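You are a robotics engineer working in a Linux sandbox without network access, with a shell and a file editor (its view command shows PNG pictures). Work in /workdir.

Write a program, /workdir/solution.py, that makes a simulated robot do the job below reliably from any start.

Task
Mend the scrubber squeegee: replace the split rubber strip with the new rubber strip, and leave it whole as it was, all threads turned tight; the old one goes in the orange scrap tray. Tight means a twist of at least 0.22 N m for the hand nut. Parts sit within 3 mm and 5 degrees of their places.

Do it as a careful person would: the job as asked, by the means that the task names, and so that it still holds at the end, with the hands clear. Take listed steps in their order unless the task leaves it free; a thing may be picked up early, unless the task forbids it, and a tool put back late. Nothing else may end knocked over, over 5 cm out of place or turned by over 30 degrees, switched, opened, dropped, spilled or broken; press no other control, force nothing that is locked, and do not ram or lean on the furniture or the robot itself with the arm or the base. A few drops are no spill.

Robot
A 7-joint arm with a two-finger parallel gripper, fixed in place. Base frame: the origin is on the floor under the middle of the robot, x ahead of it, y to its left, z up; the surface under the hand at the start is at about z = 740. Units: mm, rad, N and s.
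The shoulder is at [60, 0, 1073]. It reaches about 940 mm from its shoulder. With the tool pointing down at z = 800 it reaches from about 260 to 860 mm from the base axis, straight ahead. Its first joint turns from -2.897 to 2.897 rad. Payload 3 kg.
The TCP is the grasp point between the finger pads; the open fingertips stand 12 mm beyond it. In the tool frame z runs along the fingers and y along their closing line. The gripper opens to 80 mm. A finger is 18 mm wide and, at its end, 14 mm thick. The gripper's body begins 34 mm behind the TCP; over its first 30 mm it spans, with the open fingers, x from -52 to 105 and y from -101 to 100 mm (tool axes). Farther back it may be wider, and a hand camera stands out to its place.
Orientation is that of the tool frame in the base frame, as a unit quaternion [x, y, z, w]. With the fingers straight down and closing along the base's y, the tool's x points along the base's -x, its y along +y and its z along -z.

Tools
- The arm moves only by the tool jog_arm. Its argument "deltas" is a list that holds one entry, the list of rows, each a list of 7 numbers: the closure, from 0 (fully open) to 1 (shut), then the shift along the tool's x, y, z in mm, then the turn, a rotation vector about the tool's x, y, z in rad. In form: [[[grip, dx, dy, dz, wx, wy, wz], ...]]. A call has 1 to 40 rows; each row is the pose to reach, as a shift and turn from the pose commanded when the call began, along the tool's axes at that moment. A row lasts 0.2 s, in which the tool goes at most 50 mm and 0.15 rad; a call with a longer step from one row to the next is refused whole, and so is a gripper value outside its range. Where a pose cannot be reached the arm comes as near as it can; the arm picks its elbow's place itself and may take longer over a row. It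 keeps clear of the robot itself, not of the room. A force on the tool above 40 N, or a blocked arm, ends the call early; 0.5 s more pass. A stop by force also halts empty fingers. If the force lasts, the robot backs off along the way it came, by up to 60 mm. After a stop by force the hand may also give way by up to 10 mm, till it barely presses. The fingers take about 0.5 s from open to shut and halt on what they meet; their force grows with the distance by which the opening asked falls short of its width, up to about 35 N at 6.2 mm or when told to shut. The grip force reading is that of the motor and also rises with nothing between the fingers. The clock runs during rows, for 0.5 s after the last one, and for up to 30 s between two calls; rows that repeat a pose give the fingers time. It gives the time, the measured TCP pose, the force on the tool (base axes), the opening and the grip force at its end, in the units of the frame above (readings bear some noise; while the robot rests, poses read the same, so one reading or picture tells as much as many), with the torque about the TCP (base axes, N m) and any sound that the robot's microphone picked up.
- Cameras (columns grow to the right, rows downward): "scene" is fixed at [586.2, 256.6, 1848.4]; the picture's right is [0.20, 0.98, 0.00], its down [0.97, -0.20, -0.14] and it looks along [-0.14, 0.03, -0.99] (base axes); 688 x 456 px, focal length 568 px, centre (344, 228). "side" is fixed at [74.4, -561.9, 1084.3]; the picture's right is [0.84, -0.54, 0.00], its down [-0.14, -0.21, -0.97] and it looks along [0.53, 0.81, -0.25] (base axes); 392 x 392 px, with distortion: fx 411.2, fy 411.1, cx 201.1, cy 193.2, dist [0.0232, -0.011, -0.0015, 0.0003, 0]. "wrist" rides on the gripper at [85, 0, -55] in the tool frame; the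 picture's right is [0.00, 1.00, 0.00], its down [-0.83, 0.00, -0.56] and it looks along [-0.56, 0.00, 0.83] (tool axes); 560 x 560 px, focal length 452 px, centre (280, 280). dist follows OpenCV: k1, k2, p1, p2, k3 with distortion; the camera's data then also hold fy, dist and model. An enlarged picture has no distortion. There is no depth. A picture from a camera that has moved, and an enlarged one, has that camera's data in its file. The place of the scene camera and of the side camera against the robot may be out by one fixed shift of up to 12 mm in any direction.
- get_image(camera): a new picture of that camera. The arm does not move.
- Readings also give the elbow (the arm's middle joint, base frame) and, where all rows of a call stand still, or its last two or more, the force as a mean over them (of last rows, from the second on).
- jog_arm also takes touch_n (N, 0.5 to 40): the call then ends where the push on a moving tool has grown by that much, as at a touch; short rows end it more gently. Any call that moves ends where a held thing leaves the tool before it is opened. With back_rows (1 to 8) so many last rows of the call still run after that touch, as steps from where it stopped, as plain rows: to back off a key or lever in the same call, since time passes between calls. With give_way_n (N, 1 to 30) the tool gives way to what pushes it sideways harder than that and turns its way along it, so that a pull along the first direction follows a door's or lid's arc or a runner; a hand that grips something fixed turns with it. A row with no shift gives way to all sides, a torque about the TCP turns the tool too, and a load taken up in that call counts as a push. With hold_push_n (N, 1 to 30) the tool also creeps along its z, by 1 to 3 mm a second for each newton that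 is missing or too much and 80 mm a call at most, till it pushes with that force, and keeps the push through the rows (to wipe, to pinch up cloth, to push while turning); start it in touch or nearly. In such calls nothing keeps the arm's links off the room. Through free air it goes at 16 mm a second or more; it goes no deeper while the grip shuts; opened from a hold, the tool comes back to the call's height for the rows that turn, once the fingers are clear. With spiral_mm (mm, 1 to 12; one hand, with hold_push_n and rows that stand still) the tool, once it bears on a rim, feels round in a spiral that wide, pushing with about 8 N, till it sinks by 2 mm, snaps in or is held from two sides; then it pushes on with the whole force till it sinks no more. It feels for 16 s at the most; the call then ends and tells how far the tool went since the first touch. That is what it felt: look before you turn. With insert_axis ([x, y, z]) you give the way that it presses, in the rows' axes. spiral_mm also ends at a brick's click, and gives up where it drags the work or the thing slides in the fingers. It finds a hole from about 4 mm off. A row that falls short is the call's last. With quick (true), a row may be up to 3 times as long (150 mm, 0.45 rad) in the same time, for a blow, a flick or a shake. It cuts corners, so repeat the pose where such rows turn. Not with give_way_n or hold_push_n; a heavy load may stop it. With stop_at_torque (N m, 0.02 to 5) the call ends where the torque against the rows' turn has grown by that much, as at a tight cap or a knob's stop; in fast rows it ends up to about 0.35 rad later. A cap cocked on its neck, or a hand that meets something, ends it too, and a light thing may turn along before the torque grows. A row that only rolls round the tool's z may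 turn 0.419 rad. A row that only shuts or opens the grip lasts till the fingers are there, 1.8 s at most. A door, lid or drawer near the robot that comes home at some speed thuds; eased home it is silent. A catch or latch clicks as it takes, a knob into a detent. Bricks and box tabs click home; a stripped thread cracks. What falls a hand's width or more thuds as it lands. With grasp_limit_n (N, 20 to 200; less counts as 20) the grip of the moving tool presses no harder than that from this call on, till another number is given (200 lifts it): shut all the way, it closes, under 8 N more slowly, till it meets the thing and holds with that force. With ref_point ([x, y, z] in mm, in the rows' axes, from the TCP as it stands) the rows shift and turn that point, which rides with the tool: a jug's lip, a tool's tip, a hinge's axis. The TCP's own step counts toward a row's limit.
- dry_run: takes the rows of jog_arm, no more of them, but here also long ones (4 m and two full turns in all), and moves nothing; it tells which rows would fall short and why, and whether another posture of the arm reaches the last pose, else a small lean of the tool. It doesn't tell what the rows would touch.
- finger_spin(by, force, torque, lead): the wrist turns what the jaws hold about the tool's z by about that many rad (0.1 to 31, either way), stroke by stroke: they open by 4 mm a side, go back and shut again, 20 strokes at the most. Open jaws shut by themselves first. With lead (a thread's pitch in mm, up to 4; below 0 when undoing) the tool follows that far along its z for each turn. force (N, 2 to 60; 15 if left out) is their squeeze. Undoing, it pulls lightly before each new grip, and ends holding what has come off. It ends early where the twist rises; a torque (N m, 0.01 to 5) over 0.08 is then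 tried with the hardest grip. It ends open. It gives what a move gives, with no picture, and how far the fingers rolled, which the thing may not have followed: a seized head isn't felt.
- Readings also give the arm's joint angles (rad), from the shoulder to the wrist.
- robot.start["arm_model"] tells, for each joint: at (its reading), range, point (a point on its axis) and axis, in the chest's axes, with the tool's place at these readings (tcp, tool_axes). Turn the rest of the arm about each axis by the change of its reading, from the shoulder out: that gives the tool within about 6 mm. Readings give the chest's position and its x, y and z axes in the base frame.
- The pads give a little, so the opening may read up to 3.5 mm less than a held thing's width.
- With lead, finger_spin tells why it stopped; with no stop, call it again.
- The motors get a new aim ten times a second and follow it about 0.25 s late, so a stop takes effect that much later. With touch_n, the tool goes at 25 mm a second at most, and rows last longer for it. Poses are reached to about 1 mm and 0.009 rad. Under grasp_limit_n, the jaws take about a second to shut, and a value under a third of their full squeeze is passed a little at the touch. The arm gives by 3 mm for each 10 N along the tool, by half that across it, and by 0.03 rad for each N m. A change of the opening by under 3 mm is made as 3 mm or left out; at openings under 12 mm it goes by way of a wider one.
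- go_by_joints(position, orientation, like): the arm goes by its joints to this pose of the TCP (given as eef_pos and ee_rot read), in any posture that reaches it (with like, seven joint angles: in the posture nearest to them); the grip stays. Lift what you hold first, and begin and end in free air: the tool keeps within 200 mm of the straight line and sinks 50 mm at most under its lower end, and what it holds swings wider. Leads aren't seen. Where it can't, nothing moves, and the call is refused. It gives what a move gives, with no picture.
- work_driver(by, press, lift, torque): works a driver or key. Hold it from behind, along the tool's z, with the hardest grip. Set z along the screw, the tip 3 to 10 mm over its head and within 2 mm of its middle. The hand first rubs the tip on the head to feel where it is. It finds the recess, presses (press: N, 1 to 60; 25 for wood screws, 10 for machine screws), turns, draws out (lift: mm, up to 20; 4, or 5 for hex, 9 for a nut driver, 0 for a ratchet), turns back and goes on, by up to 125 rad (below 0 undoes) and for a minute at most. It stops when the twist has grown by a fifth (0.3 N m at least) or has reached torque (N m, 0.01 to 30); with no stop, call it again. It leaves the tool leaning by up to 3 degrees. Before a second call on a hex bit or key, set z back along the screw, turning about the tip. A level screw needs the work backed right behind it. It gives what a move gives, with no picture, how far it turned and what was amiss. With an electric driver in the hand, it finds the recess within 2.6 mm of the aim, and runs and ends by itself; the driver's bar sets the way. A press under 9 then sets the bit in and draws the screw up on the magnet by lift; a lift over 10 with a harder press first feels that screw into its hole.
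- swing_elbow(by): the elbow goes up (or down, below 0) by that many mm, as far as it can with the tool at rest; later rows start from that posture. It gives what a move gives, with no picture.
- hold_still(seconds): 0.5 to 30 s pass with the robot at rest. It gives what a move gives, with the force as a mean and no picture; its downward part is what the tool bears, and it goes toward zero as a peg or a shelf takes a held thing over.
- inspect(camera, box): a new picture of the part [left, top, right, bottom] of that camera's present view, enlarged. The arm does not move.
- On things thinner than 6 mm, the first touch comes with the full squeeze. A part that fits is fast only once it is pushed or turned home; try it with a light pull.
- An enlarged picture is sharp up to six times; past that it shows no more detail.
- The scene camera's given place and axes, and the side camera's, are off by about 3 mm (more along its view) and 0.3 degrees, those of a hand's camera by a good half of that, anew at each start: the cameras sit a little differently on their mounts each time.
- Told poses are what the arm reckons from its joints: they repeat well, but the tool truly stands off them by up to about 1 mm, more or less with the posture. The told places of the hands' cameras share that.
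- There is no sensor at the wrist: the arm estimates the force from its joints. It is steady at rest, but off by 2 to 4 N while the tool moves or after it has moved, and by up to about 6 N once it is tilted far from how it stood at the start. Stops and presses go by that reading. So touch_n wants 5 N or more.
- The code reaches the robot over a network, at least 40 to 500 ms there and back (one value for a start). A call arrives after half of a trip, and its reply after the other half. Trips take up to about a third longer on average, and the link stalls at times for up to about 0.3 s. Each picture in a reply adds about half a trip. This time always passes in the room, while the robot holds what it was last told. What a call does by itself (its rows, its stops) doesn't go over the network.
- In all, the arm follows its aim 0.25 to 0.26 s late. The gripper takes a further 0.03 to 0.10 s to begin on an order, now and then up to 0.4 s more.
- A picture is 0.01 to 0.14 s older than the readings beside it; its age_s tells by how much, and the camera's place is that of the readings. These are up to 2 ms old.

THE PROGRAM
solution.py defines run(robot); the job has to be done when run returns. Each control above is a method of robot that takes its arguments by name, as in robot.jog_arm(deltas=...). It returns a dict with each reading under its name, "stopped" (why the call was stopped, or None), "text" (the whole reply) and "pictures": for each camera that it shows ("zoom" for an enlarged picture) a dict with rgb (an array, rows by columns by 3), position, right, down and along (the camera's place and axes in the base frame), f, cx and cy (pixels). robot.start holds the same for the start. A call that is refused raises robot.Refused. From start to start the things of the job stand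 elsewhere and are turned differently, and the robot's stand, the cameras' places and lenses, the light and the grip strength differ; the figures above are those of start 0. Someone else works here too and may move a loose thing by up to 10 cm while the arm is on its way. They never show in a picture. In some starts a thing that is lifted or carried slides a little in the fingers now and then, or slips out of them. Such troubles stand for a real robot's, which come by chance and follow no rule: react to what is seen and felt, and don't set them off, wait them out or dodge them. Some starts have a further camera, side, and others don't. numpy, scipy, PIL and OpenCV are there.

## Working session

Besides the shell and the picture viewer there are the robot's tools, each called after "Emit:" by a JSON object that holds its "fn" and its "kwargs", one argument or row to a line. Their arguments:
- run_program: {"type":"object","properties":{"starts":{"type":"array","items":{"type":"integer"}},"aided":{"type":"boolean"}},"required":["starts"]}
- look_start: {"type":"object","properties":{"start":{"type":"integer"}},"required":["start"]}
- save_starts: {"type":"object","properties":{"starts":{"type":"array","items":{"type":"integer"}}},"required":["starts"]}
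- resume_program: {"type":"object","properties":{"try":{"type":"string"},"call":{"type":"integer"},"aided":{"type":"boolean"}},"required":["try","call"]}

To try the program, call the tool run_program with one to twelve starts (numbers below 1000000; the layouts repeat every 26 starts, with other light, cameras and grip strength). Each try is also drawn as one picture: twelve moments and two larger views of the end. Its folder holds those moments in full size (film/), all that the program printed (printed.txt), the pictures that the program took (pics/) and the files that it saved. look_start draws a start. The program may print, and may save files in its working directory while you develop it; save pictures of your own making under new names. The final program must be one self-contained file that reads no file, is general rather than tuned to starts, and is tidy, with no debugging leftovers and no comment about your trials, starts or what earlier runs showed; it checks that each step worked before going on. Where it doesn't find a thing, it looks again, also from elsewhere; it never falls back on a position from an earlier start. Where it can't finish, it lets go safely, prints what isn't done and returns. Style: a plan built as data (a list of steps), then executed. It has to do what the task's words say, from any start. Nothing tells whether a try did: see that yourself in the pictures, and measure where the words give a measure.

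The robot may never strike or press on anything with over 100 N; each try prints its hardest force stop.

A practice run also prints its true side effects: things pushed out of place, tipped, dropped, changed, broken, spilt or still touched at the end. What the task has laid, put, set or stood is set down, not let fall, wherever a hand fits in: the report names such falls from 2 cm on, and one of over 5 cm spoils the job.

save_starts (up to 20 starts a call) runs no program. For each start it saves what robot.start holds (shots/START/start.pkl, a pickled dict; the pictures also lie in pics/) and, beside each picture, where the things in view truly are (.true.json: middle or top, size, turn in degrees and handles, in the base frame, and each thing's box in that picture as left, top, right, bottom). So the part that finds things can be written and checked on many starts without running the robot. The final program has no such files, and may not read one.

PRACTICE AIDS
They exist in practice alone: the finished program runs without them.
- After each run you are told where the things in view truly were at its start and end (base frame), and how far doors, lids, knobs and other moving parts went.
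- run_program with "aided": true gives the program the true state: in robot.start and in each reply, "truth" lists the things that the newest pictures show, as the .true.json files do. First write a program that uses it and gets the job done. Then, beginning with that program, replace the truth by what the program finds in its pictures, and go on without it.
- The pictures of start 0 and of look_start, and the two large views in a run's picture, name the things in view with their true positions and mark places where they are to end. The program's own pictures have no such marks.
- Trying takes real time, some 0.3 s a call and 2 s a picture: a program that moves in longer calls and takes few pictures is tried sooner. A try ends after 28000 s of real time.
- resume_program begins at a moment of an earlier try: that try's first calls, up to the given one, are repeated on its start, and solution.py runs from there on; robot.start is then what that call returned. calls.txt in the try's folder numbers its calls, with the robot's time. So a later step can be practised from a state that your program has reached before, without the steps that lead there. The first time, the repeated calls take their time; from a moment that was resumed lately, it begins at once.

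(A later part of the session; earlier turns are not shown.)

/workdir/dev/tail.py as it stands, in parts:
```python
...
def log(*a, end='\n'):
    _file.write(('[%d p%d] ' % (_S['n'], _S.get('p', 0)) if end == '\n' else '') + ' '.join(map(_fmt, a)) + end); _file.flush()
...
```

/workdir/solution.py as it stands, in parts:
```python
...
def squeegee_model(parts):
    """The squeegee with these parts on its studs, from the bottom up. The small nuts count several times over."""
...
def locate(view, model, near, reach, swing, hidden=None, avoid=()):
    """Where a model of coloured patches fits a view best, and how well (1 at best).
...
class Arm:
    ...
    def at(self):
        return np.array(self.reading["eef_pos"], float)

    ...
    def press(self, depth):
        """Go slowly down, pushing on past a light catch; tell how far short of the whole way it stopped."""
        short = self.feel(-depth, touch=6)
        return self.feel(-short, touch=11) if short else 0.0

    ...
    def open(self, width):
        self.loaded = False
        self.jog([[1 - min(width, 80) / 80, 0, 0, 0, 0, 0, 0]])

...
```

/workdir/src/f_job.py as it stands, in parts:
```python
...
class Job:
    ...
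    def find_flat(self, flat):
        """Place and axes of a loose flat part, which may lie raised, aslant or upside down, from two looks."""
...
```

```bash
cd /workdir && sed -n 830,1280p solution.py
```

```text
TIPPING_PITCHES = np.radians([52, -25])


def handy(lead, lean):
    """Whether a flat part can be laid on the studs with a grip this far ahead of its middle and leaning so much."""
    return LEAD - 12 < lead < LEAD + 35 and lean < 0.11


def opening_for(flat):
    return breadth(flat) + 9.0


def flat_grips(flat, at, turn, doubt=0.0):
    """Tool poses in reach for gripping a flat part, which may lie lower by some doubt, each with a cost."""
    for lead, pitch, roll in product([LEAD, 30, 55, 70, 90, *range(-140, 141, 20)], range(-20, 21, 5), range(-10, 11, 5)):
        place = at + turn @ [lead, middle(flat), GRIP_HEIGHT[flat]]
        place[2] = max(place[2] - doubt, TABLE_Z + FINGERTIP + 1.1 + 0.15 * abs(pitch) + 0.8 * abs(roll))
        tool = upright(bearing(turn[:, 0])) @ rotation(np.radians([roll, pitch, 0]))
        if in_reach(place, tool[:, 2]):
            cost = abs(lead - LEAD) + 6 * max(abs(lead) - 90, 0) + 6 * abs(pitch) + 12 * abs(roll)
            yield place, tool, cost + (0 if handy(lead, np.radians(abs(pitch) + 2 * abs(roll))) else 100)


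def on_stud(top):
    """The tool's place for turning a nut on its stud, with the fingertips clear of the bar."""
    return level(top, max(top[2] - NUT_GRIP_DEPTH, LOWEST_ON_STUD))


def nut_grips(top, heading, slant=0.0):
    """Tool poses in reach for gripping a nut, each with a cost: best at the given heading, the more so if it slants that way."""
    for turn, pitch in product(np.radians(np.arange(-180, 180, 15)), np.radians(np.arange(-20, 31, 10))):
        place, tool = top - NUT_GRIP_DEPTH * Z, upright(heading + turn) @ rotation([0, pitch, 0])
        if in_reach(place, tool[:, 2]):
            yield place, tool, 30 * abs(turn) + 200 * slant * np.sin(turn) ** 2 + 3000 * abs(pitch)


def lies_in(tray, pose):
    return (np.abs((corners(pose, extent(OLD)) - tray.at) @ frame(tray.yaw))[:, :2] <= [180, 55]).all()


class Job:
    """What is known about the things, and the actions that the plan is made of."""

    def __init__(self, robot):
        self.robot, self.arm = robot, Arm(robot)
        self.mount, self.scene_shift = np.zeros(6), np.zeros(3)
        self.mounted, self.loose, self.dropped, self.hold = [OLD, BAR, *NUTS], {}, set(), None
        self.squeegee = self.table = None
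        self.homes, self.tried = {}, []

    def note(self, thing, pose=None, dropped=False, mounted=False):
        """Record a thing as loose at a pose (dropped: it may lie anyhow), as mounted, or as neither."""
        self.mounted = [part for part in self.mounted if part is not thing] + [thing] * mounted
        self.dropped = self.dropped - {thing} | set([thing] * dropped)
        self.loose.pop(thing, None)
        if pose:
            self.loose[thing] = pose

    # ------------------------------------------------------------ looking

    def look(self):
        return View(self.robot.get_image(camera="wrist")["pictures"]["wrist"], self.mount, on_hand=True)

    def scene(self):
        view = View(self.robot.get_image(camera="scene")["pictures"]["scene"])
        view.at = view.at + self.scene_shift
        return view

    def lookouts(self):
        """Directions for the arm, those first in which it hides least of the table from the scene camera."""
        view = View(self.robot.start["pictures"]["scene"])
        work = view.on_plane(view.centre, TABLE_Z)
        ahead = bearing(work - SHOULDER)
        zone = np.array([spot(Pose(work, ahead), u, v) for u, v in product((0, -200), np.linspace(-400, 400, 9))])

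        def hiding(azimuth):
            hand = level(SHOULDER + HOME_RADIUS * axes(azimuth)[0], HOME_Z)
            shadows = view.on_plane(view.project(hand + np.outer([0, 120, 300], Z)), TABLE_Z)
            return shortfall(gap(shadows[:, None], zone).min(), 260) + 2000 * abs(azimuth - ahead)

        return sorted(set(np.clip(ahead + np.array([-1.3, -0.9, -0.45, 0.0, 0.45, 0.9, 1.3]), -1.9, 1.9)), key=hiding)

    def rise(self):
        """Take the hand up and back, clear of everything on the table."""
        arm = self.arm
        if arm.at[2] < HOME_Z - 100:
            with suppress(Trouble):
                arm.go(level(arm.aim_at, max(arm.aim_at[2], CRUISE_Z + 50)))
            with suppress(self.robot.Refused):
                arm.sweep(bearing(arm.at - SHOULDER), roll_middle(arm.at))

    def scenes(self):
        """Scene views with the arm out of the way in one direction after another."""
        self.rise()
        for lookout in self.lookouts()[:4]:
            with suppress(self.robot.Refused):
                self.arm.sweep(lookout, lookout + ROLL_MIDDLE)
            yield self.scene()

    def survey(self):
        """Find everything afresh; what stays unseen is looked for by the hand camera where it was last."""
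        views, found = [], set() if OLD in [*self.mounted, *self.loose] else {TRAY}
        for view in self.scenes():
            if self.table is None and not self.find_first(view):
                continue
            views.append(view)
            found |= {thing for thing in self.loose if thing not in found and self.find_again(thing, view)}
            if found >= set(self.loose):
                break
        if not views:
            raise Unseen("the squeegee, the new strip and the tray are not all to be seen")
        pose, score = self.fit_squeegee(views[0], self.squeegee, 130, 0.7)
        if score > 0.6 and gap(corners(pose, SQUEEGEE_BOX), corners(self.squeegee, SQUEEGEE_BOX)).max() < 15:
            self.squeegee = pose
        else:
            self.find_squeegee([self.squeegee, pose])
        self.map_table(views[0])

    def map_table(self, view):
        self.table = Table(view, self.squeegee, self.loose[TRAY], self.low_things())

    def fit_squeegee(self, view, near, reach, swing):
        hidden = view.shadow(corners(pose, extent(thing), 5) for thing, pose in self.loose.items())
        pose, score = locate(view, squeegee_model(self.mounted), near, reach, swing, hidden)
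        return pose, score

    def find_squeegee(self, guesses):
        """Look for the squeegee with the hand camera, when the scene camera shows it badly or away from where it was."""
        for guess in guesses:
            pose, score = self.fit_squeegee(self.look_from(spot(guess, 120), guess.yaw, 0, 200), guess, 60, 0.3)
            if score > 0.6:
                self.squeegee = pose
                return

    def find_first(self, view):
        work = Pose(view.on_plane(view.centre, TABLE_Z), 0.0)
        self.squeegee, score = locate(view, squeegee_model(self.mounted), work, 400, np.pi)
        found = score > 0.55
        for thing, top in ((NEW, REST_Z + NEW.thick), (TRAY, TRAY_RIM_Z)):
            near = Pose(level(self.squeegee.at, top), self.squeegee.yaw - np.pi / 2)
            self.loose[thing], fit = locate(view, model_of(thing, top), near, 650, np.pi / 2)
            found &= fit > 0.7
        if found:
            self.map_table(view)
        return found

    def find_again(self, thing, view):
        """Look for a loose thing near its last place, then all over the table."""
        last, hidden = self.loose[thing], self.lookalike(thing, view)
        others = [self.place_of(nut) for nut in NUTS if thing in NUTS and nut is not thing]
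        for reach, swing, least in ((12, 0.05, 0.8), (130, 0.7, 0.55), (450, np.pi / 2, 0.7)):
            pose, score = locate(view, model_of(thing, last.at[2]), last, reach, 0 if thing in NUTS else swing, hidden, others)
            if score > least:
                self.loose[thing] = pose
                return True
        return False

    def lookalike(self, thing, view):
        """Where a view shows the squeegee, which is as dark as the bar; a bar that fell may well lie on it."""
        outlines = [corners(Pose(level(self.squeegee.at, z), self.squeegee.yaw), (HALF_LENGTH, v, 45.0), 2)
                    for z, v in ((TABLE_Z, -32.0), (BEAM_Z, -15.0))]
        return view.shadow([np.vstack(outlines)] if thing is BAR and thing not in self.dropped else [])

    @property
    def layers(self):
        return [part for part in self.mounted if part not in NUTS]

    @property
    def studs(self):
        return [spot(self.squeegee, u, 0, STUD_Z) for u in (-STUD_U, STUD_U)]

    @property
    def posts(self):
        """Points of the squeegee which the hand has to keep off when it is low: the studs, and the bar on them."""
        bar = [spot(self.squeegee, u, v) for u, v in product(np.linspace(-150, 150, 7), (-16, 16))]
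        return bar if BAR in self.mounted else self.studs

    def place_of(self, nut):
        return self.loose[nut].at if nut in self.loose else spot(self.squeegee, nut.u, 0, NUT_SEAT_Z)

    def on_rest(self, thing):
        return thing is NEW and thing not in self.dropped and self.loose[NEW].at[2] > REST_Z

    def seat(self, flat):
        return Pose(level(self.squeegee.at, flat.seat + flat.thick), self.squeegee.yaw)

    def is_seated(self, flat, at, turn):
        """Whether a flat part lies in line with the studs and so low that they must go through its holes."""
        seat = self.seat(flat)
        return all((np.abs((at + u * turn[:, 0] - seat.at) @ frame(seat.yaw)) < [STUD_U + 30, 5, 3]).all() for u in (0, STUD_U))

    def find_near(self, thing, guess, view, hidden=None, shape=None):
        """A thing's pose in a view of the hand camera, by its colour and its shape from above."""
        pose, score = locate(view, model_of(shape or thing, guess.at[2]), guess, 60, 0 if thing in NUTS else 0.3, hidden)
        if score < (0.35 if thing in self.dropped and thing not in NUTS else 0.55):
            raise Missing(f"the {thing.name} is not where it was")
        return pose

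    def look_from(self, point, heading, back, above):
        self.travel(*within_reach(point, point - back * axes(heading)[0] + above * Z, upright(heading)))
        return self.look()

    def find_nut(self, nut, heading):
        """The middle of a nut's top from two looks, which leave the hand over it."""
        top, back = self.place_of(nut), 50
        if nut in self.loose:
            self.dropped.add(nut)
            heading, back = heading_of(self.clearest(nut, nut_grips(top, heading), NUT_OPENING + 2)[1]), 20
        high = self.look_from(top, heading, back, 85)
        first = see_nut(high, self.find_near(nut, Pose(top, 0.0), high).at)
        low = self.look_from(first, heading, 0, 25)
        top = cross_rays([(high, first), (low, see_nut(low, first, 9.0))])
        if shows_boss(low, top):
            self.note(nut, Pose(top, heading), dropped=True)
            raise Flipped(f"the {nut.name} is upside down")
        if nut in self.loose and gap(top, spot(self.squeegee, nut.u)) < 10 and NUT_SEAT_Z - 2 < top[2] < NUT_FREE_Z + 2:
            self.note(nut, mounted=True)
        elif nut in self.loose:
            raised = bool(top[2] > TABLE_Z + nut.thick + 2.5)
            top[2] = top[2] if raised else TABLE_Z + nut.thick
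            self.note(nut, Pose(top, heading), dropped=raised)
        return top

    def find_fallen(self, nut, heading):
        """The middle of a nut that may lie anyhow, the way from there to its hole's mouth, and whether it is on its side."""
        near = level(self.place_of(nut), BEAM_Z)
        views = [self.look_from(level(near, CRUISE_Z), heading, back, 30) for back in (40, -35)]
        centres, mouths, spreads = zip(*(see_knob(view, near) for view in views))
        centre, mouth = (cross_rays(zip(views, points)) for points in (centres, mouths))
        (narrow, wide), ways = np.linalg.eigh(spreads[0])
        if not TABLE_Z < centre[2] < NUT_FREE_Z:
            raise Unseen(f"the look at the {nut.name} makes no sense")
        on_side = narrow < 0.8 ** 2 * wide
        return centre, 8 * np.r_[ways[:, 0], 0] if on_side else mouth - centre, on_side

    def find_flat(self, flat):
        """Place and axes of a loose flat part, which may lie raised, aslant or upside down, from two looks."""
        pose, fell, lowest = self.loose[flat], flat in self.dropped, TABLE_Z + flat.thick
        high = self.look_from(spot(pose, 110), pose.yaw, 0, 150)
        try:
            self.loose[flat] = pose = self.find_near(flat, pose, high, self.lookalike(flat, high))
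        except Missing:
            edge = flat._replace(front=middle(flat) - 4, back=middle(flat) + 4)
            top = Pose(level(pose.at, TABLE_Z + breadth(flat)), pose.yaw)
            self.note(flat, self.find_near(flat, top, high, self.lookalike(flat, high), edge), dropped=True)
            raise Unseen(f"the {flat.name} stands on edge") from None
        at, turn = pose.at, frame(pose.yaw)
        if fell:
            at, turn = see_edges(high, flat, at, turn, 7.0)
            pose = self.find_near(flat, Pose(level(at, max(at[2], lowest)), pose.yaw), high)
            at, turn = (at + ((pose.at - at) @ turn[:, 0]) * turn[:, 0], turn) if at[2] > lowest else (pose.at, frame(pose.yaw))
        place, tool, _ = self.clearest(flat, flat_grips(flat, at, turn))
        self.travel(level(place, max(place[2] + 50, CRUISE_Z if fell else 0)), tool)
        low = self.look()
        at, turn = see_edges(low, flat, at, turn)
        for see in (see_hole, see_flipped) if fell else (see_hole,):
            with suppress(Unseen):
                at, turn = see(low, flat, at, turn)
                break
        else:
            hole_in_sight = (place - at) @ turn[:, 0] > LEAD - 15
            if hole_in_sight and not fell or fell and self.tried:
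                raise Unseen(f"the hole of the {flat.name} is not where it should be")
        if not TABLE_Z - 4 < at[2] - flat.thick < STUD_Z + 8 or abs(turn[2, 0]) > 0.35:
            raise Unseen(f"the look at the {flat.name} makes no sense")
        raised = bool((fell or pose.at[2] > lowest) and at[2] + HALF_LENGTH * abs(turn[2, 0]) > lowest + 4)
        if not raised:
            at, turn = level(at, lowest), frame(bearing(turn[:, 0]))
        if self.is_seated(flat, at, turn):
            self.note(flat, mounted=True)
        else:
            self.note(flat, Pose(at, bearing(turn[:, 0])), dropped=fell and raised)
        if raised and not fell:
            self.homes[flat] = self.loose[flat]
        return at, turn

    def find_stud(self, u, view):
        return see_stud(view, spot(self.squeegee, u, 0, STUD_Z), BEAM_Z + sum(part.thick for part in self.layers))

    def find_studs(self, back, across):
        """Measure the squeegee's pose by its studs, with the hand about this far behind and beside each."""
        for behind in (back, back + 15, back - 15):
            views = []
            for u in (-STUD_U, STUD_U):
                self.travel(spot(self.squeegee, u - behind, across, CRUISE_Z - 10), self.tool_for(self.squeegee)[1])
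                views.append(self.look())
            with suppress(Unseen):
                tops = [self.find_stud(u, view) for u, view in zip((-STUD_U, STUD_U), views)]
                if abs(gap(*tops) - 2 * STUD_U) < 1.3:
                    self.squeegee = Pose(level(np.mean(tops, axis=0), TABLE_Z), bearing(tops[1] - tops[0]))
                    return
        raise Unseen("the studs are not where they should be")

    def see_held(self):
        """Measure how the held thing sits in the fingers, where it may have slid; tell its place and axes."""
        view, (thing, offset, turn) = self.look(), self.hold
        at, turn = view.tool_at + view.tool_axes @ offset, view.tool_axes @ turn
        if thing in NUTS:
            at = see_nut(view, at + (2 - offset[2]) * view.tool_axes[:, 2], 11.0, view.tool_axes.T[1:])
        else:
            try:
                at, turn = see_hole(view, thing, *see_edges(view, thing, at, turn, 6.0))
            except Unseen:
                if thing is not OLD:
                    raise
                at, turn = see_flipped(view, thing, at, turn)
        self.hold = self.hold._replace(offset=(at - view.tool_at) @ view.tool_axes, axes=view.tool_axes.T @ turn)
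        return at, turn

    def nut_top(self, swing):
        """The middle of the top of the nut between the fingers, seen before and after a swing round it."""
        sightings = []
        for angle in (0.0, swing):
            if angle:
                self.arm.swing(angle)
            view = self.look()
            sightings.append((view, see_nut(view, view.tool_at + NUT_GRIP_DEPTH * Z, 7.0, view.tool_axes.T[1:])))
        return cross_rays(sightings)

    # ------------------------------------------------------------ moving and handling

    def tool_for(self, pose):
        """The tool's pose that brings the held thing, level, to a pose."""
        if self.hold is None:
            return pose.at, upright(pose.yaw)
        turn = frame(pose.yaw) @ self.hold.axes.T
        return pose.at - turn @ self.hold.offset, turn

    @property
    def lead(self):
        """How far ahead of the held thing's middle the fingers are."""
        return -self.hold.offset @ self.hold.axes[:, 0]

    @property
    def lean(self):
        """How far the tool leans when the held thing is level."""
        return np.linalg.norm(self.hold.axes[:2, 2])

    @property
    def threaded(self):
        """Whether the held thing is a nut so low on a stud that lifting it would lift the squeegee."""
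        top = self.arm.at + self.arm.axes @ self.hold.offset
        return self.hold.thing in NUTS and top[2] < NUT_FREE_Z + 2.5 and gap(np.array(self.studs), top).min() < 20

    def travel(self, at, turn):
        """Go to a pose of the tool: straight if it is near, else up, across the table and down."""
        arm = self.arm
        if arm.at[2] > HOME_Z - 20:
            arm.sweep(bearing(at - SHOULDER), heading_of(turn))
        start, end = Pose(arm.aim_at, heading_of(arm.aim_axes)), Pose(at, heading_of(turn))
        if gap(start.at, at) > 60 or abs(wrap(end.yaw - start.yaw)) > 0.3:
            heights = np.maximum([start.at[2], at[2]], CRUISE_Z)
            if start.at[2] < heights[0] - 12:
                arm.go(level(start.at, heights[0]))
            if gap(start.at, at) > 220 or self.hold and abs(wrap(end.yaw - start.yaw)) > 2:
                via = self.table.half_way(load_discs(self.hold.thing, self.lead) if self.hold else HAND, start, end)
                arm.go(level(via.at, heights.mean()), frame(via.yaw - end.yaw) @ turn)
            if at[2] < heights[1] - 12:
                arm.go(level(at, heights[1]), turn)
        arm.go(at, turn)

    def low_things(self, but=None):
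        """Poses and extents of the loose parts and of the rest that the new strip lay on."""
        boxes = [(pose, extent(thing)) for thing, pose in self.loose.items() if thing not in (but, TRAY)]
        rest = self.homes.get(NEW)
        if rest and rest.at[2] > REST_Z:
            boxes += [(Pose(spot(rest, u), rest.yaw), box) for u, box in REST_PARTS]
        return boxes

    def obstacles(self, thing):
        return self.table.obstacles(self.low_things(but=thing), self.squeegee, self.loose[TRAY])

    def clearest(self, thing, grips, opening=0.0, shift=0.0):
        """The best of some grips and its cost. With an opening, the room for fingers and hand counts, after some shift."""
        grips = list(grips)
        if not grips:
            raise Trouble(f"the {thing.name} is out of reach")
        places, tools, costs = (np.array(part) for part in zip(*grips))
        places, headings = places + shift, np.array([heading_of(tool) for tool in tools])
        if opening:
            room = self.table.room(self.obstacles(thing), finger_discs(opening, 9), places, headings)
            costs = costs + 4 * np.minimum(shortfall(room, 4), 150)
            if not self.on_rest(thing):
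                posts = self.posts if places[:, 2].min() < BEAM_Z else ()
                costs = costs + np.minimum(0.3 * self.table.hand_cost(places, headings, posts), 4000)
            for grip in self.tried:
                costs = costs + 1000 * (gap(places, grip.at) + 30 * np.abs(np.sin(headings - grip.yaw)) < 18)
        return places[costs.argmin()], tools[costs.argmin()], costs.min()

    def drag(self, flat, shift):
        """Press the shut fingertips on a loose flat part and take it along by a shift, if the hand has room; then survey."""
        arm, pose = self.arm, self.loose[flat]
        along, across, turns = np.mgrid[-130:131:10, -8:9:8, 0:4].reshape(3, -1)
        places, headings = spot(pose, along[:, None], middle(flat) + across[:, None], BEAM_Z), pose.yaw + turns * np.pi / 2
        room = self.table.room(self.obstacles(flat), finger_discs(0, 8), places, headings)
        costs = (np.abs(along) + 5 * np.abs(across) + 2 * shortfall(room, 0)
                 + sum(self.table.hand_cost(places + share * shift, headings, self.posts) for share in np.linspace(0, 1, 4)))
        place, heading = places[costs.argmin()], headings[costs.argmin()]
        if costs.min() > 4000:
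            return
        self.travel(level(place, CRUISE_Z + 5), upright(heading))
        arm.open(0)
        arm.feel(TABLE_Z + FINGERTIP + 1 - arm.aim_at[2], touch=6)
        touched, (u, v, _) = arm.at[2] - FINGERTIP, (place - self.squeegee.at) @ frame(self.squeegee.yaw)
        on_squeegee = abs(u) < HALF_LENGTH and -20 < v < 60 and touched < flat.seat + flat.thick + 3
        if touched > TABLE_Z + 2.5 and not on_squeegee:
            arm.drag(shift)
            self.note(flat, Pose(level(pose.at + arm.at - place, TABLE_Z + flat.thick), pose.yaw), dropped=True)
            if abs(arm.at[2] - FINGERTIP - TABLE_Z - breadth(flat)) < 2.5:
                self.lay_over(flat)
        arm.go(level(arm.aim_at, CRUISE_Z))
        arm.open(80)
        self.tried = []
        self.survey()

    def over_tray(self, flat):
        """Whether a flat part that belongs in the tray lies in it, or nearly so."""
        tray = self.loose[TRAY]
        return flat is OLD and (np.abs((self.loose[flat].at - tray.at) @ frame(tray.yaw))[:2] < [60, 45]).all()

    def way_out(self, flat):
        """The shift that gives the fingers room beside a loose flat part; none if they have it, or it would take things along."""
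        pose, field = self.loose[flat], self.obstacles(flat)
        by_squeegee = pose.at[2] < TRAY_RIM_Z and self.table.room(self.table.berth, body_discs(flat), pose.at, pose.yaw) < 0
        if self.over_tray(flat):
            return self.way_down(flat) if len(self.tried) > 1 else np.zeros(3)
        if pose.at[2] > TABLE_Z + flat.thick and not by_squeegee and len(self.tried) < 3:
            return np.zeros(3)
        grips, shifts = list(flat_grips(flat, pose.at, frame(pose.yaw))), DRAGS @ np.array(axes(pose.yaw))
        costs = [self.clearest(flat, grips, opening_for(flat), shift)[2] + self.table.drag_cost(field, flat, pose, shift)
                 for shift in shifts]
        costs[0] += 1000 if len(self.tried) > 1 else -250
        return shifts[np.argmin(costs)]

    def way_down(self, flat):
        """The shift that brings a leaning flat part down: into the tray, or away from the squeegee and the table's edge."""
        pose, field, table = self.loose[flat], self.obstacles(flat), self.table
        if self.over_tray(flat):
            return (self.loose[TRAY].at - spot(pose, 0, middle(flat))) * FLAT

        def cost_of(shift):
            rooms = [table.room(distances, body_discs(flat), pose.at + shift, pose.yaw) for distances in (table.berth, table.top)]
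            return 0.1 * table.drag_cost(field, flat, pose, shift) + shortfall(np.array(rooms), 40).sum()

        return min((side * axes(pose.yaw)[1] for side in (-45, 45)), key=cost_of)

    def lay_over(self, flat):
        """Lay over a flat part that stands on edge under the hand: grip it by its top, lean it past its balance and let go."""
        arm, pose, shift, top = self.arm, self.loose[flat], self.way_down(flat), TABLE_Z + breadth(flat)
        at, turn = level(arm.aim_at, top + FINGERTIP - 7), upright(pose.yaw)
        arm.go(at + 25 * Z)
```

```bash
cd /workdir && sed -n 1280,1740p solution.py
```

```text
        arm.go(at + 25 * Z)
        self.lower_onto(top, at, turn, flat.thick + 24)
        arm.shut(flat.thick - 4, flat.thick + 3)
        arm.go(at + 5 * Z + shift / 4, rotation(0.52 * np.cross(Z, shift) / np.linalg.norm(shift)) @ turn, touch_n=12)
        self.note(flat, Pose(level(pose.at + shift / 3, TABLE_Z + flat.thick), pose.yaw), dropped=True)
        self.let_go()
        arm.go(level(arm.aim_at, CRUISE_Z), turn)

    def find_free(self, flat):
        """Place and axes of a loose flat part, once it lies on its face with room for the fingers beside it."""
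        for count in range(5):
            try:
                at, turn = self.find_flat(flat)
            except Unseen as unseen:
                if isinstance(unseen, Missing) or flat not in self.dropped:
                    raise
                if count % 2:
                    self.drag(flat, self.way_down(flat))
                continue
            if flat in self.mounted or self.on_rest(flat) or not (shift := self.way_out(flat)).any():
                return at, turn
            self.drag(flat, shift)
        return self.find_flat(flat)

    def lower_onto(self, top_z, at, turn, opening):
        """Bring the open fingers down round a thing whose top is at some height."""
        self.tried.append(Pose(at, heading_of(turn)))
        self.arm.open(opening)
        self.travel(at + 25 * Z, turn)
        if self.arm.feel(at[2] - self.arm.aim_at[2]) > max(4.0, top_z - at[2] + FINGERTIP - 5):
            raise Trouble("the fingers came down on something")

    def take(self, thing, at, turn):
        """Lift the thing in the grip, which has this place and these axes, clear of what it lay on."""
        arm, tool_at = self.arm, self.arm.at
        if thing in NUTS and thing not in self.dropped:
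            view = self.look()
            with suppress(Unseen):
                at, tool_at = see_nut(view, at), view.tool_at
        self.hold = Hold(thing, (at - tool_at) @ arm.axes, arm.axes.T @ turn)
        arm.loaded, tried, self.tried = True, self.tried, []
        if arm.feel(30, touch=10):
            arm.feel(tool_at[2] - arm.aim_at[2])
            self.hold, self.tried = None, tried
            raise Trouble(f"the {thing.name} does not come free")
        self.note(thing)
        with suppress(Unseen):
            self.see_held()

    def pick_flat(self, flat):
        width, opening = breadth(flat), opening_for(flat)
        if flat in self.mounted:
            self.find_studs(45, middle(flat))
            at, turn = self.seat(flat).at, frame(self.squeegee.yaw)
        else:
            at, turn = self.find_free(flat)
        grips = flat_grips(flat, at, turn, flat.thick - 7 * (len(self.tried) % 3) if flat in self.dropped else 0.0)
        place, tool, _ = self.clearest(flat, grips, opening if flat in self.loose else 0.0)
        self.lower_onto((at + ((place - at) @ turn[:, 0]) * turn[:, 0])[2], place, tool, opening)
        try:
            self.arm.shut(width - 6, width + 3)
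        except Trouble:
            if flat in self.loose and abs(self.arm.met - flat.thick) < 2.5:
                self.lay_over(flat)
            raise
        self.take(flat, at, turn)

    def pick_handy(self, flat):
        """Pick up a flat part with a grip that suits the studs; where it lies too awkwardly, lay it elsewhere first."""
        for put_down in (self.put_back, self.park):
            self.pick_flat(flat)
            if handy(self.lead, self.lean):
                return
            put_down()
            self.survey()
        raise Trouble(f"the {flat.name} cannot be gripped well where it lies")

    def square_up(self):
        """Regrip a nut that is held by single lobes, so that each finger has two."""
        if self.arm.width > 32.3:
            self.arm.swing(np.pi / 8)
            self.arm.shut(24, 38)

    def grip_nut(self, nut, heading):
        """Find a nut that stands upright and grip it; tell its top."""
        top = self.find_nut(nut, heading)
        at, turn = on_stud(top), upright(heading)
        if nut in self.loose:
            at, turn, _ = self.clearest(nut, nut_grips(top, self.loose[nut].yaw), NUT_OPENING + 2)
        self.lower_onto(top[2], at, turn, NUT_OPENING + 2)
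        self.arm.shut(28, 36)
        self.square_up()
        return top

    def tip_over(self, pose):
        """Tip a nut on the table a quarter turn ahead: grip it with the hand leaning one way, set it down leaning the other."""
        arm, at = self.arm, spot(pose, -3, 0, TABLE_Z + 16)
        before, after = (upright(pose.yaw) @ rotation([0, pitch, 0]) for pitch in TIPPING_PITCHES)
        self.lower_onto(pose.at[2], at, before, NUT_OPENING + 2)
        arm.shut(28, 36)
        arm.go(at + 22 * Z)
        arm.go(at + 22 * Z, after)
        arm.feel(-25, touch=6)
        self.let_go()

    def retrieve(self, nut):
        """Bring a nut that fell to stand upright, on a free spot unless it does so on the table or on its stud."""
        for _ in range(4):
            heading = roll_middle(self.place_of(nut)) - np.pi / 2
            centre, axis, on_side = self.find_fallen(nut, heading)
            top, slant, tips = centre + 7 * Z, gap(axis, 0), int(on_side)
            self.note(nut, Pose(top, heading), dropped=True)
            if slant < 2:
                try:
                    top = self.find_nut(nut, heading)
                except Flipped:
                    top, tips = self.loose[nut].at, 2
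            if nut not in self.dropped:
                return
            at, turn, _ = self.clearest(nut, nut_grips(top, bearing(axis), slant), NUT_OPENING + 2)
            self.lower_onto(top[2], at, turn, NUT_OPENING + 2)
            self.arm.shut(24, 38)
            if not on_side:
                self.square_up()
            self.take(nut, top, frame(heading_of(self.arm.axes)))
            if not tips:
                return self.park()
            free = self.table.tipping_spot(self.obstacles(nut), Pose(at, heading_of(turn)))
            self.set_down(Pose(level(free.at, TABLE_Z + nut.thick), free.yaw))
            self.dropped.add(nut)
            for _ in range(tips):
                self.tip_over(self.loose[nut])
            self.survey()
        raise Trouble(f"the {nut.name} does not come to stand upright")

    def let_go(self, room=14.0):
        self.hold = None
        self.arm.open(self.arm.width + room)
        self.arm.go(self.arm.aim_at + 30 * Z, pace=10.0)

    def set_down(self, pose, room=14.0):
        """Lower the held thing till it, or the fingertips beside it, rest at a pose, and let go."""
        thing, (at, turn) = self.hold.thing, self.tool_for(pose)
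        lowest = pose.at[2] - thing.thick + FINGERTIP
        self.travel(level(at, max(at[2], lowest) + 40), turn)
        with suppress(Unseen):
            self.see_held()
        at, turn = self.tool_for(pose)
        self.arm.go(level(at, max(at[2], lowest) + 30), turn)
        short = self.arm.feel(-38, touch=6) - 8
        if short > 12 or short < -7 and pose.at[2] - thing.thick < REST_Z - 5:
            raise Trouble(f"the {thing.name} did not come to rest where it should")
        self.note(thing, pose)
        self.homes[thing] = pose
        if at[2] < lowest:
            self.arm.go(self.arm.aim_at + 2 * Z)
        self.let_go(room)

    def park(self):
        """Set the held thing down on a free spot of the table; a nut leaves room for the bar and before the squeegee."""
        thing, hand, taken = self.hold.thing, Pose(self.arm.at, heading_of(self.arm.axes)), ()
        if thing in NUTS:
            hand = Pose(hand.at, self.squeegee.yaw - np.pi / 2)
        if thing in NUTS and OLD in self.mounted:
            bar = self.table.free_spot(BAR, LEAD, Pose(spot(self.squeegee, LEAD), self.squeegee.yaw), self.studs)
            self.homes[BAR] = Pose(spot(bar, -LEAD, 0, TABLE_Z + BAR.thick), bar.yaw)
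            front = [spot(self.squeegee, u, -70) for u in range(-150, 151, 50)]
            taken = [*discs_at(load_discs(BAR, LEAD), bar.at, bar.yaw), *front]
        free = self.table.free_spot(thing, self.lead, hand, self.posts, taken)
        across = 0.0 if thing in NUTS else -middle(thing)
        self.set_down(Pose(spot(free, -self.lead, across, TABLE_Z + thing.thick), free.yaw))

    def put_back(self):
        """Set the held thing down at its own place, if that is still free and in reach, or else on a free spot."""
        thing = self.hold.thing
        if thing in self.homes:
            home = self.homes[thing]
            at, turn = self.tool_for(home)
            others = [pose.at for other, pose in self.loose.items() if other in NUTS]
            middles = discs_at(body_discs(thing), home.at, home.yaw)
            free = all(gap(middles, other).min() > 38 for other in others)
            free &= all((gap(discs_at(HAND, at, heading_of(turn)), post) > HAND[:, 2]).all() for post in self.posts)
            if free and in_reach(at, turn[:, 2]) and in_reach(spot(home, LEAD)):
                return self.set_down(home)
        return self.park()

    def carry_to_tray(self):
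        """Carry the held strip over the tray, till that shows beside it as expected; the scene camera helps if it is gone."""
        for _ in range(4):
            tray = self.loose[TRAY]
            self.travel(*self.tool_for(Pose(spot(tray, 115 - self.lead, -middle(OLD), TRAY_RIM_Z + 35), tray.yaw)))
            view = self.look()
            near = Pose(view.tool_at + view.tool_axes @ self.hold.offset + (self.lead + 10) * view.tool_axes[:, 0], tray.yaw)
            hidden = view.shadow([corners(near, (80, OLD.front, OLD.back), 2)])
            seen, score = locate(view, model_of(TRAY, TRAY_RIM_Z), tray, 60, 0.02, hidden)
            if score > 0.6:
                self.loose[TRAY] = seen
                if gap(seen.at, tray.at) < 8:
                    return
            else:
                self.travel(*self.tool_for(Pose(level(self.squeegee.at, CRUISE_Z), self.squeegee.yaw)))
                self.find_again(TRAY, self.scene())

    def free_hand(self):
        """After trouble: set down what is still held, or note where it fell or sticks; open the fingers and rise."""
        arm = self.arm
        if self.hold and arm.loaded and not self.threaded:
            with suppress(Trouble):
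                arm.go(level(arm.aim_at, max(arm.aim_at[2], CRUISE_Z)), pace=10.0)
                self.put_back()
            with suppress(Trouble):
                if arm.loaded:
                    arm.feel(TABLE_Z + 5 - arm.aim_at[2], touch=6)
        if self.hold:
            thing, offset, turn = self.hold
            at = level(arm.at + arm.axes @ offset, TABLE_Z + thing.thick)
            self.note(thing, Pose(at, bearing((arm.axes @ turn)[:, 0])), dropped=True)
            self.hold = None
        if arm.closure == 1:
            self.let_go()

    def line_up(self, goal, holes):
        """Bring the held thing's holes, which lie this far along it, to their places in a goal pose."""
        arm = self.arm
        at, turn = self.tool_for(goal)
        self.travel(at + 20 * Z, turn)
        for allowed in (0.0, 0.6, 0.7, 0.9, 1.1, 1.1, 1.2, 1.3):
            at, turn = self.see_held()
            if not handy(LEAD, self.lean):
                raise Trouble(f"the {self.hold.thing.name} sits askew in the fingers")
            misses = np.array([at + u * turn[:, 0] - spot(goal, u) for u in holes])
            miss, off_level = gap(misses, 0).max(), np.abs(misses[:, 2]).max()
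            if miss > 2.5 or off_level > 2:
                arm.go(*self.tool_for(goal))
            elif miss > allowed:
                yaw = wrap(goal.yaw - bearing(turn[:, 0])) if len(holes) > 1 else 0.0
                swivel = frame(FINE_TURN * round(yaw / FINE_TURN))
                shift = (goal.at - arm.at - swivel @ (at - arm.at)) * FLAT @ arm.axes
                arm.go(arm.aim_at + arm.aim_axes @ (FINE_SHIFT * np.round(shift / FINE_SHIFT)), swivel @ arm.aim_axes)
            else:
                return at
        raise Trouble(f"the {self.hold.thing.name} does not line up with the studs")

    def spin(self, way, half_turns):
        """Turn a nut by half turns, way +1 to tighten and -1 to undo; it stays in the grip."""
        for count in range(half_turns):
            if count:
                self.arm.swing(-way * np.pi)
            self.arm.screw(way * np.pi)

    def centre_on(self, top):
        self.arm.go(on_stud(top), upright(heading_of(self.arm.aim_axes)))

    def spin_and_see(self, way, half_turns):
        """Spin a nut, then centre the open fingers on it for more; tell its top."""
        self.spin(way, half_turns)
        top = self.nut_top(-way * np.pi)
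        self.centre_on(top)
        return top

    def undo(self, top):
        """Unscrew the nut in the grip till it is off its thread; tell its top."""
        for _ in range(3):
            half_turns = int(2 * (NUT_FREE_Z - top[2]) / THREAD_PITCH) - 1
            if half_turns > 1:
                top = self.spin_and_see(-1, half_turns)
        if top[2] < NUT_FREE_Z - 1.5 * THREAD_PITCH:
            raise Trouble("the nut does not come undone")
        self.arm.swing(0.0)
        self.centre_on(level(top, NUT_FREE_Z - 2 * THREAD_PITCH))
        self.spin(-1, 4)
        return level(top, NUT_FREE_Z)

    def set_on_stud(self, nut):
        """Set the held nut on the tip of its stud and centre the open fingers on it; tell its top."""
        arm, stud = self.arm, spot(self.squeegee, nut.u, 0, STUD_Z)
        heading = roll_middle(stud) + np.pi / 2
        stud = self.find_stud(nut.u, self.look_from(stud, heading, 45, 38))
        hovering = self.line_up(Pose(stud + (nut.thick + 4) * Z, heading), (0.0,))
        arm.press(hovering[2] - NUT_FREE_Z + 1)
        top, _ = self.see_held()
        if top[2] > NUT_FREE_Z + 1.7:
            arm.feel_round()
            top, _ = self.see_held()
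        if not self.threaded or gap(top, stud) > 3:
            raise Trouble("the nut does not sit where its stud was")
        self.note(nut, mounted=True)
        self.hold = None
        arm.open(NUT_OPENING)
        self.centre_on(level(stud, NUT_FREE_Z))
        return level(stud, NUT_FREE_Z)

    def tighten(self):
        """Turn a nut on in small steps till it twists back hard. The first steps, with open fingers, tell the idle reading."""
        arm, twists, turned, step = self.arm, [], 0.0, 0.1
        for _ in range(12):
            arm.swing(step)
            twists.append(arm.twist)
        arm.swing(-step * len(twists))
        arm.shut(28, 36)
        settled = arm.width
        for _ in range(130):
            arm.screw(step)
            turned, settled = turned + step, min(settled, arm.width)
            twists.append(arm.twist)
            twist = np.mean(twists[-4:]) - np.median(twists[:-4])
            if twist >= TIGHT_TWIST or twist >= 0.2 and arm.width > settled + 0.8:
                return
            if turned > np.pi + (1.0 if twist > 0.08 else 0.0):
                arm.swing(-np.pi)
                arm.shut(28, 36)
                turned, settled = turned - np.pi, arm.width
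        raise Trouble("the nut does not come tight")

    # ------------------------------------------------------------ actions of the plan

    def gauge_cameras(self):
        """Correct both cameras' told places by looks at the nuts from several sides."""
        sightings, tops, coarse = [], [], np.array([self.place_of(nut) for nut in NUTS])
        for k, nut in enumerate(NUTS):
            top = coarse[k]
            for n, (turn, back, above) in enumerate(GAUGING_LOOKS):
                view = self.look_from(top, roll_middle(top) + turn * (1 - 2 * k), back, above)
                top = see_nut(view, top if n else self.find_near(nut, Pose(top, 0.0), view).at)
                sightings.append((view.picture, view.project(top), k))
            tops.append(top)
        self.mount, tops = fit_mount(sightings, tops)
        self.survey()
        if abs(gap(*tops) - 2 * STUD_U) > 1.5 or gap(np.array([self.place_of(nut) for nut in NUTS]), coarse).max() > 8:
            raise Trouble("the squeegee has moved")
        self.scene_shift = (tops - coarse).mean(0) * FLAT
        self.squeegee = Pose(level(tops.mean(0), TABLE_Z), bearing(tops[0] - tops[1]))

    def take_off_nut(self, nut):
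        if nut in self.dropped:
            self.retrieve(nut)
        if nut in self.mounted:
            top = self.undo(self.grip_nut(nut, roll_middle(self.place_of(nut)) - np.pi / 2))
            self.take(nut, top, frame(heading_of(self.arm.axes)))
            self.park()

    def take_off_bar(self):
        if BAR in self.dropped:
            self.find_free(BAR)
        if BAR in self.mounted:
            self.pick_flat(BAR)
            self.park()
        elif BAR in self.dropped:
            self.pick_flat(BAR)
            self.put_back()

    def scrap_old_strip(self):
        inside = OLD in self.loose and lies_in(self.loose[TRAY], self.loose[OLD])
        if not inside or OLD in self.dropped:
            if inside:
                self.note(OLD, self.loose[OLD]._replace(at=level(self.loose[OLD].at, TRAY_FLOOR_Z + OLD.thick)))
            elif OLD in self.loose:
                self.dropped.add(OLD)
            self.pick_flat(OLD)
            self.carry_to_tray()
            tray = self.loose[TRAY]
            self.set_down(Pose(spot(tray, 0, -middle(OLD), TRAY_FLOOR_Z + OLD.thick), tray.yaw), room=4.0)
        view = self.look_from(spot(self.loose[OLD], 110), self.loose[OLD].yaw, 0, 150)
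        self.loose[OLD] = strip = self.find_near(OLD, self.loose[OLD], view)
        self.loose[TRAY] = self.find_near(TRAY, self.loose[TRAY], view, view.shadow([corners(strip, extent(OLD), 2)]))
        if not lies_in(self.loose[TRAY], strip):
            self.dropped.add(OLD)
            raise Trouble("the split strip does not lie in the tray")
        self.note(OLD)

    def lay_on(self, flat):
        if flat in self.dropped:
            self.find_free(flat)
        if flat in self.mounted:
            return
        self.pick_handy(flat)
        self.find_studs(30, flat.front - flat.back - 7)
        seated = self.seat(flat)
        hovering = self.line_up(Pose(level(seated.at, STUD_Z + flat.thick + 5), seated.yaw), (-STUD_U, STUD_U))
        short = self.arm.press(10)
        view = self.look()
        expected = view.tool_axes @ self.hold.axes
        _, tilted = see_edges(view, flat, view.tool_at + view.tool_axes @ self.hold.offset, expected)
        if short > 2 or abs(tilted[2, 0] - expected[2, 0]) > 0.015:
            raise Trouble(f"the {flat.name} does not go over the studs")
        short = self.arm.press(hovering[2] - 10 + short - seated.at[2] + 5) - 5
        self.note(flat, seated, dropped=True)
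        self.let_go()
        self.arm.go(level(self.arm.aim_at, CRUISE_Z))
        at, turn = see_edges(self.look(), flat, seated.at, frame(seated.yaw))
        if not self.is_seated(flat, at, turn):
            raise Trouble(f"the {flat.name} is not in its seat")
        self.note(flat, mounted=True)

    def screw_on_nut(self, nut):
        if nut in self.dropped:
            self.retrieve(nut)
        top = self.grip_nut(nut, self.loose[nut].yaw if nut in self.loose else roll_middle(self.place_of(nut)) + np.pi / 2)
        if nut in self.loose:
            self.take(nut, top, frame(heading_of(self.arm.axes)))
            top = self.set_on_stud(nut)
        for _ in range(3):
            half_turns = int(2 * (top[2] - NUT_SEAT_Z) / THREAD_PITCH - 1.5)
            if half_turns > 0:
                top = self.spin_and_see(+1, half_turns)
        if top[2] > NUT_SEAT_Z + 1.5 * THREAD_PITCH:
            raise Trouble("the nut does not take the thread")
        self.tighten()
        self.let_go()
        if self.find_nut(nut, heading_of(self.arm.axes))[2] > NUT_SEAT_Z + 1.5 * THREAD_PITCH:
            raise Trouble("the nut is not down on the bar")

    def stand_clear(self):
        self.rise()
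        if set(self.mounted) != {NEW, BAR, *NUTS}:
            raise Trouble("the squeegee is not whole")


PLAN = [
    Step("gauge the cameras", Job.gauge_cameras, ()),
    Step("take off the first hand nut", Job.take_off_nut, (NUTS[0],)),
    Step("take off the second hand nut", Job.take_off_nut, (NUTS[1],)),
    Step("take off the clamp bar", Job.take_off_bar, ()),
    Step("put the split strip in the scrap tray", Job.scrap_old_strip, ()),
    Step("lay the new strip on the studs", Job.lay_on, (NEW,)),
    Step("lay the clamp bar on the studs", Job.lay_on, (BAR,)),
    Step("screw the first hand nut on tight", Job.screw_on_nut, (NUTS[0],)),
    Step("screw the second hand nut on tight", Job.screw_on_nut, (NUTS[1],)),
    Step("stand clear", Job.stand_clear, ()),
]
ATTEMPTS = 15


def carry_out(job, step):
    """Try a step, each time from a fresh survey; a fit to an unusable picture counts as trouble too."""
    for _ in range(ATTEMPTS):
        try:
            job.free_hand()
            job.survey()
            step.action(job, *step.args)
            return True
        except (Trouble, job.robot.Refused, ValueError, cv2.error) as trouble:
            print(f"{step.name}: {trouble}")
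    return False


def run(robot):
    job = Job(robot)
    for number, step in enumerate(PLAN):
        if not carry_out(job, step):
            with suppress(Trouble, robot.Refused, ValueError, cv2.error):
                job.free_hand()
                job.rise()
            print("Not done:", "; ".join(left.name for left in PLAN[number:]))
            return
    print("The squeegee is mended.")
```

```bash
cd /workdir && cp -r src dev/src_101 && grep -n "# DEV" src/*.py | cut -c1-190
```

```text
src/c_fit.py:37:    match.last = (strength, strength / max(usual, 1e-6))  # DEV
src/c_fit.py:54:    shows_boss.last = (plain, rim)  # DEV
src/c_fit.py:149:    see_edges.last = [(close[sides == side].sum(), (sides == side).sum()) for side in (-1, 1)]  # DEV
src/d_map.py:161:        Table.last = best[0]  # DEV
src/e_arm.py:72:            log("    elbow raised", aside, np.array(self.reading["joint angles"]), self.at - self.aim_at, self.reading["text"][:150].replace("\n", " "))  # DEV
src/f_job.py:133:        log("  hand squeegee" if view.on_hand else "  survey squeegee", pose.at, np.degrees(pose.yaw), score, (pose.at - self.squeegee.at) @ frame(self.squeegee.yaw))  # DEV
src/f_job.py:162:            log("  survey" if score > least else "  unseen", thing.name, pose.at, np.degrees(pose.yaw), score)  # DEV
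src/f_job.py:205:        log("  near", thing.name, pose.at, np.degrees(pose.yaw), score)  # DEV
src/f_job.py:224:        log("  nut", first, top)  # DEV
src/f_job.py:243:        log("  dropped nut", centre, mouth - centre, np.sqrt(narrow / wide), np.degrees(bearing(ways[:, 0])))  # DEV
src/f_job.py:265:            log("  rough", at, np.degrees([bearing(turn[:, 0]), turn[2, 0]]), np.ravel(see_edges.last))  # DEV
src/f_job.py:278:        log("  flat", at, np.degrees([bearing(turn[:, 0]), turn[2, 0]]), np.ravel(see_edges.last))  # DEV
src/f_job.py:304:                log("  studs", tops, gap(*tops))  # DEV
src/f_job.py:324:        log("  held", thing.name, self.hold.offset, np.degrees(rotation_vector(self.hold.axes @ upright(0))))  # DEV
src/f_job.py:335:        log("  nut top", cross_rays(sightings), self.arm.at)  # DEV
src/f_job.py:417:        log("  press", shift @ frame(pose.yaw), along[costs.argmin()], across[costs.argmin()], turns[costs.argmin()], costs.min())  # DEV
src/f_job.py:425:        log("  touched", touched, u, v)  # DEV
src/f_job.py:453:        log("  drag costs", np.round(costs))  # DEV
src/f_job.py:486:                log("  awry", unseen)  # DEV
src/f_job.py:531:        log("  grip cost", _)  # DEV
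src/f_job.py:577:        log("  tipped", arm.at, arm.width)  # DEV
src/f_job.py:603:            log("  tipping spot", free.at, np.degrees(free.yaw), (free.at - self.squeegee.at) @ frame(self.squeegee.yaw), Table.last)  # DEV
src/f_job.py:626:        log("  set down short", short)  # DEV
src/f_job.py:646:        log("  park", free.at, np.degrees(free.yaw), (free.at - self.squeegee.at) @ frame(self.squeegee.yaw), Table.last)  # DEV
src/f_job.py:673:            log("  tray", seen.at - tray.at, np.degrees(seen.yaw - tray.yaw), score)  # DEV
src/f_job.py:711:            log("  miss", miss, misses, np.degrees(wrap(bearing(turn[:, 0]) - goal.yaw)))  # DEV
src/f_job.py:761:        log("  nut short", top - level(stud, NUT_FREE_Z))  # DEV
src/f_job.py:765:            log("  nut short spiral", top - level(stud, NUT_FREE_Z))  # DEV
src/f_job.py:781:        log("  idle", twists)  # DEV
src/f_job.py:789:            log(f"{arm.twist:.2f}/{arm.width - settled:.1f}", end=" ")  # DEV
src/f_job.py:791:                log("\n  tight", np.median(twists[:-4]), twist)  # DEV
src/f_job.py:812:        log("  mount", self.mount * [1, 1, 1, 1000, 1000, 1000], tops, gap(*tops), tops - coarse)  # DEV
src/f_job.py:814:        log("  still", np.array([self.place_of(nut) for nut in NUTS]) - coarse)  # DEV
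src/f_job.py:870:        log("  threading", short, np.degrees(tilted[2, 0] - expected[2, 0]))  # DEV
src/f_job.py:874:        log("  laid short", short)  # DEV
src/f_job.py:879:        log("  laid", at - seated.at, np.degrees([wrap(bearing(turn[:, 0]) - seated.yaw), turn[2, 0]]))  # DEV
src/f_job.py:933:            log_trouble()  # DEV
src/f_job.py:940:        log("STEP", step.name)  # DEV
```

```bash
cd /workdir/src && PYTHONPATH=../dev python - <<'E'
import re
s=open('f_job.py').read()
a='''        pose, score = locate(view, squeegee_model(self.mounted), near, reach, swing, hidden)
'''
i=s.index(a); j=s.index("        return pose, score\n", i)+len("        return pose, score\n")
s=s[:i]+"        return locate(view, squeegee_model(self.mounted), near, reach, swing, hidden)\n"+s[j:]
s=s.replace('''        short = self.arm.press(hovering[2] - 10 + short - seated.at[2] + 5) - 5
''','''        self.arm.press(hovering[2] - 10 + short - seated.at[2] + 5)
''').replace('''        log("  laid short", short)  # DEV
''','')
s=s.replace('''        at, turn = self.find_flat(flat)
''','''        at, turn = self.find_flat(flat)
''')
open('f_job.py','w').write(s)
E
cd .. && diff dev/src_101/f_job.py src/f_job.py; ./build.sh final; python -m pyflakes solution.py 2>&1 | head; grep -n "DEV\|log_trouble" solution.py; cp solution.py dev/final_b.py
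```

```text
132,134c132
<         pose, score = locate(view, squeegee_model(self.mounted), near, reach, swing, hidden)
<         log("  hand squeegee" if view.on_hand else "  survey squeegee", pose.at, np.degrees(pose.yaw), score, (pose.at - self.squeegee.at) @ frame(self.squeegee.yaw))  # DEV
<         return pose, score
---
>         return locate(view, squeegee_model(self.mounted), near, reach, swing, hidden)
873,874c871
<         short = self.arm.press(hovering[2] - 10 + short - seated.at[2] + 5) - 5
<         log("  laid short", short)  # DEV
---
>         self.arm.press(hovering[2] - 10 + short - seated.at[2] + 5)
1734 ../solution.py
python3.13: No module named pyflakes
```

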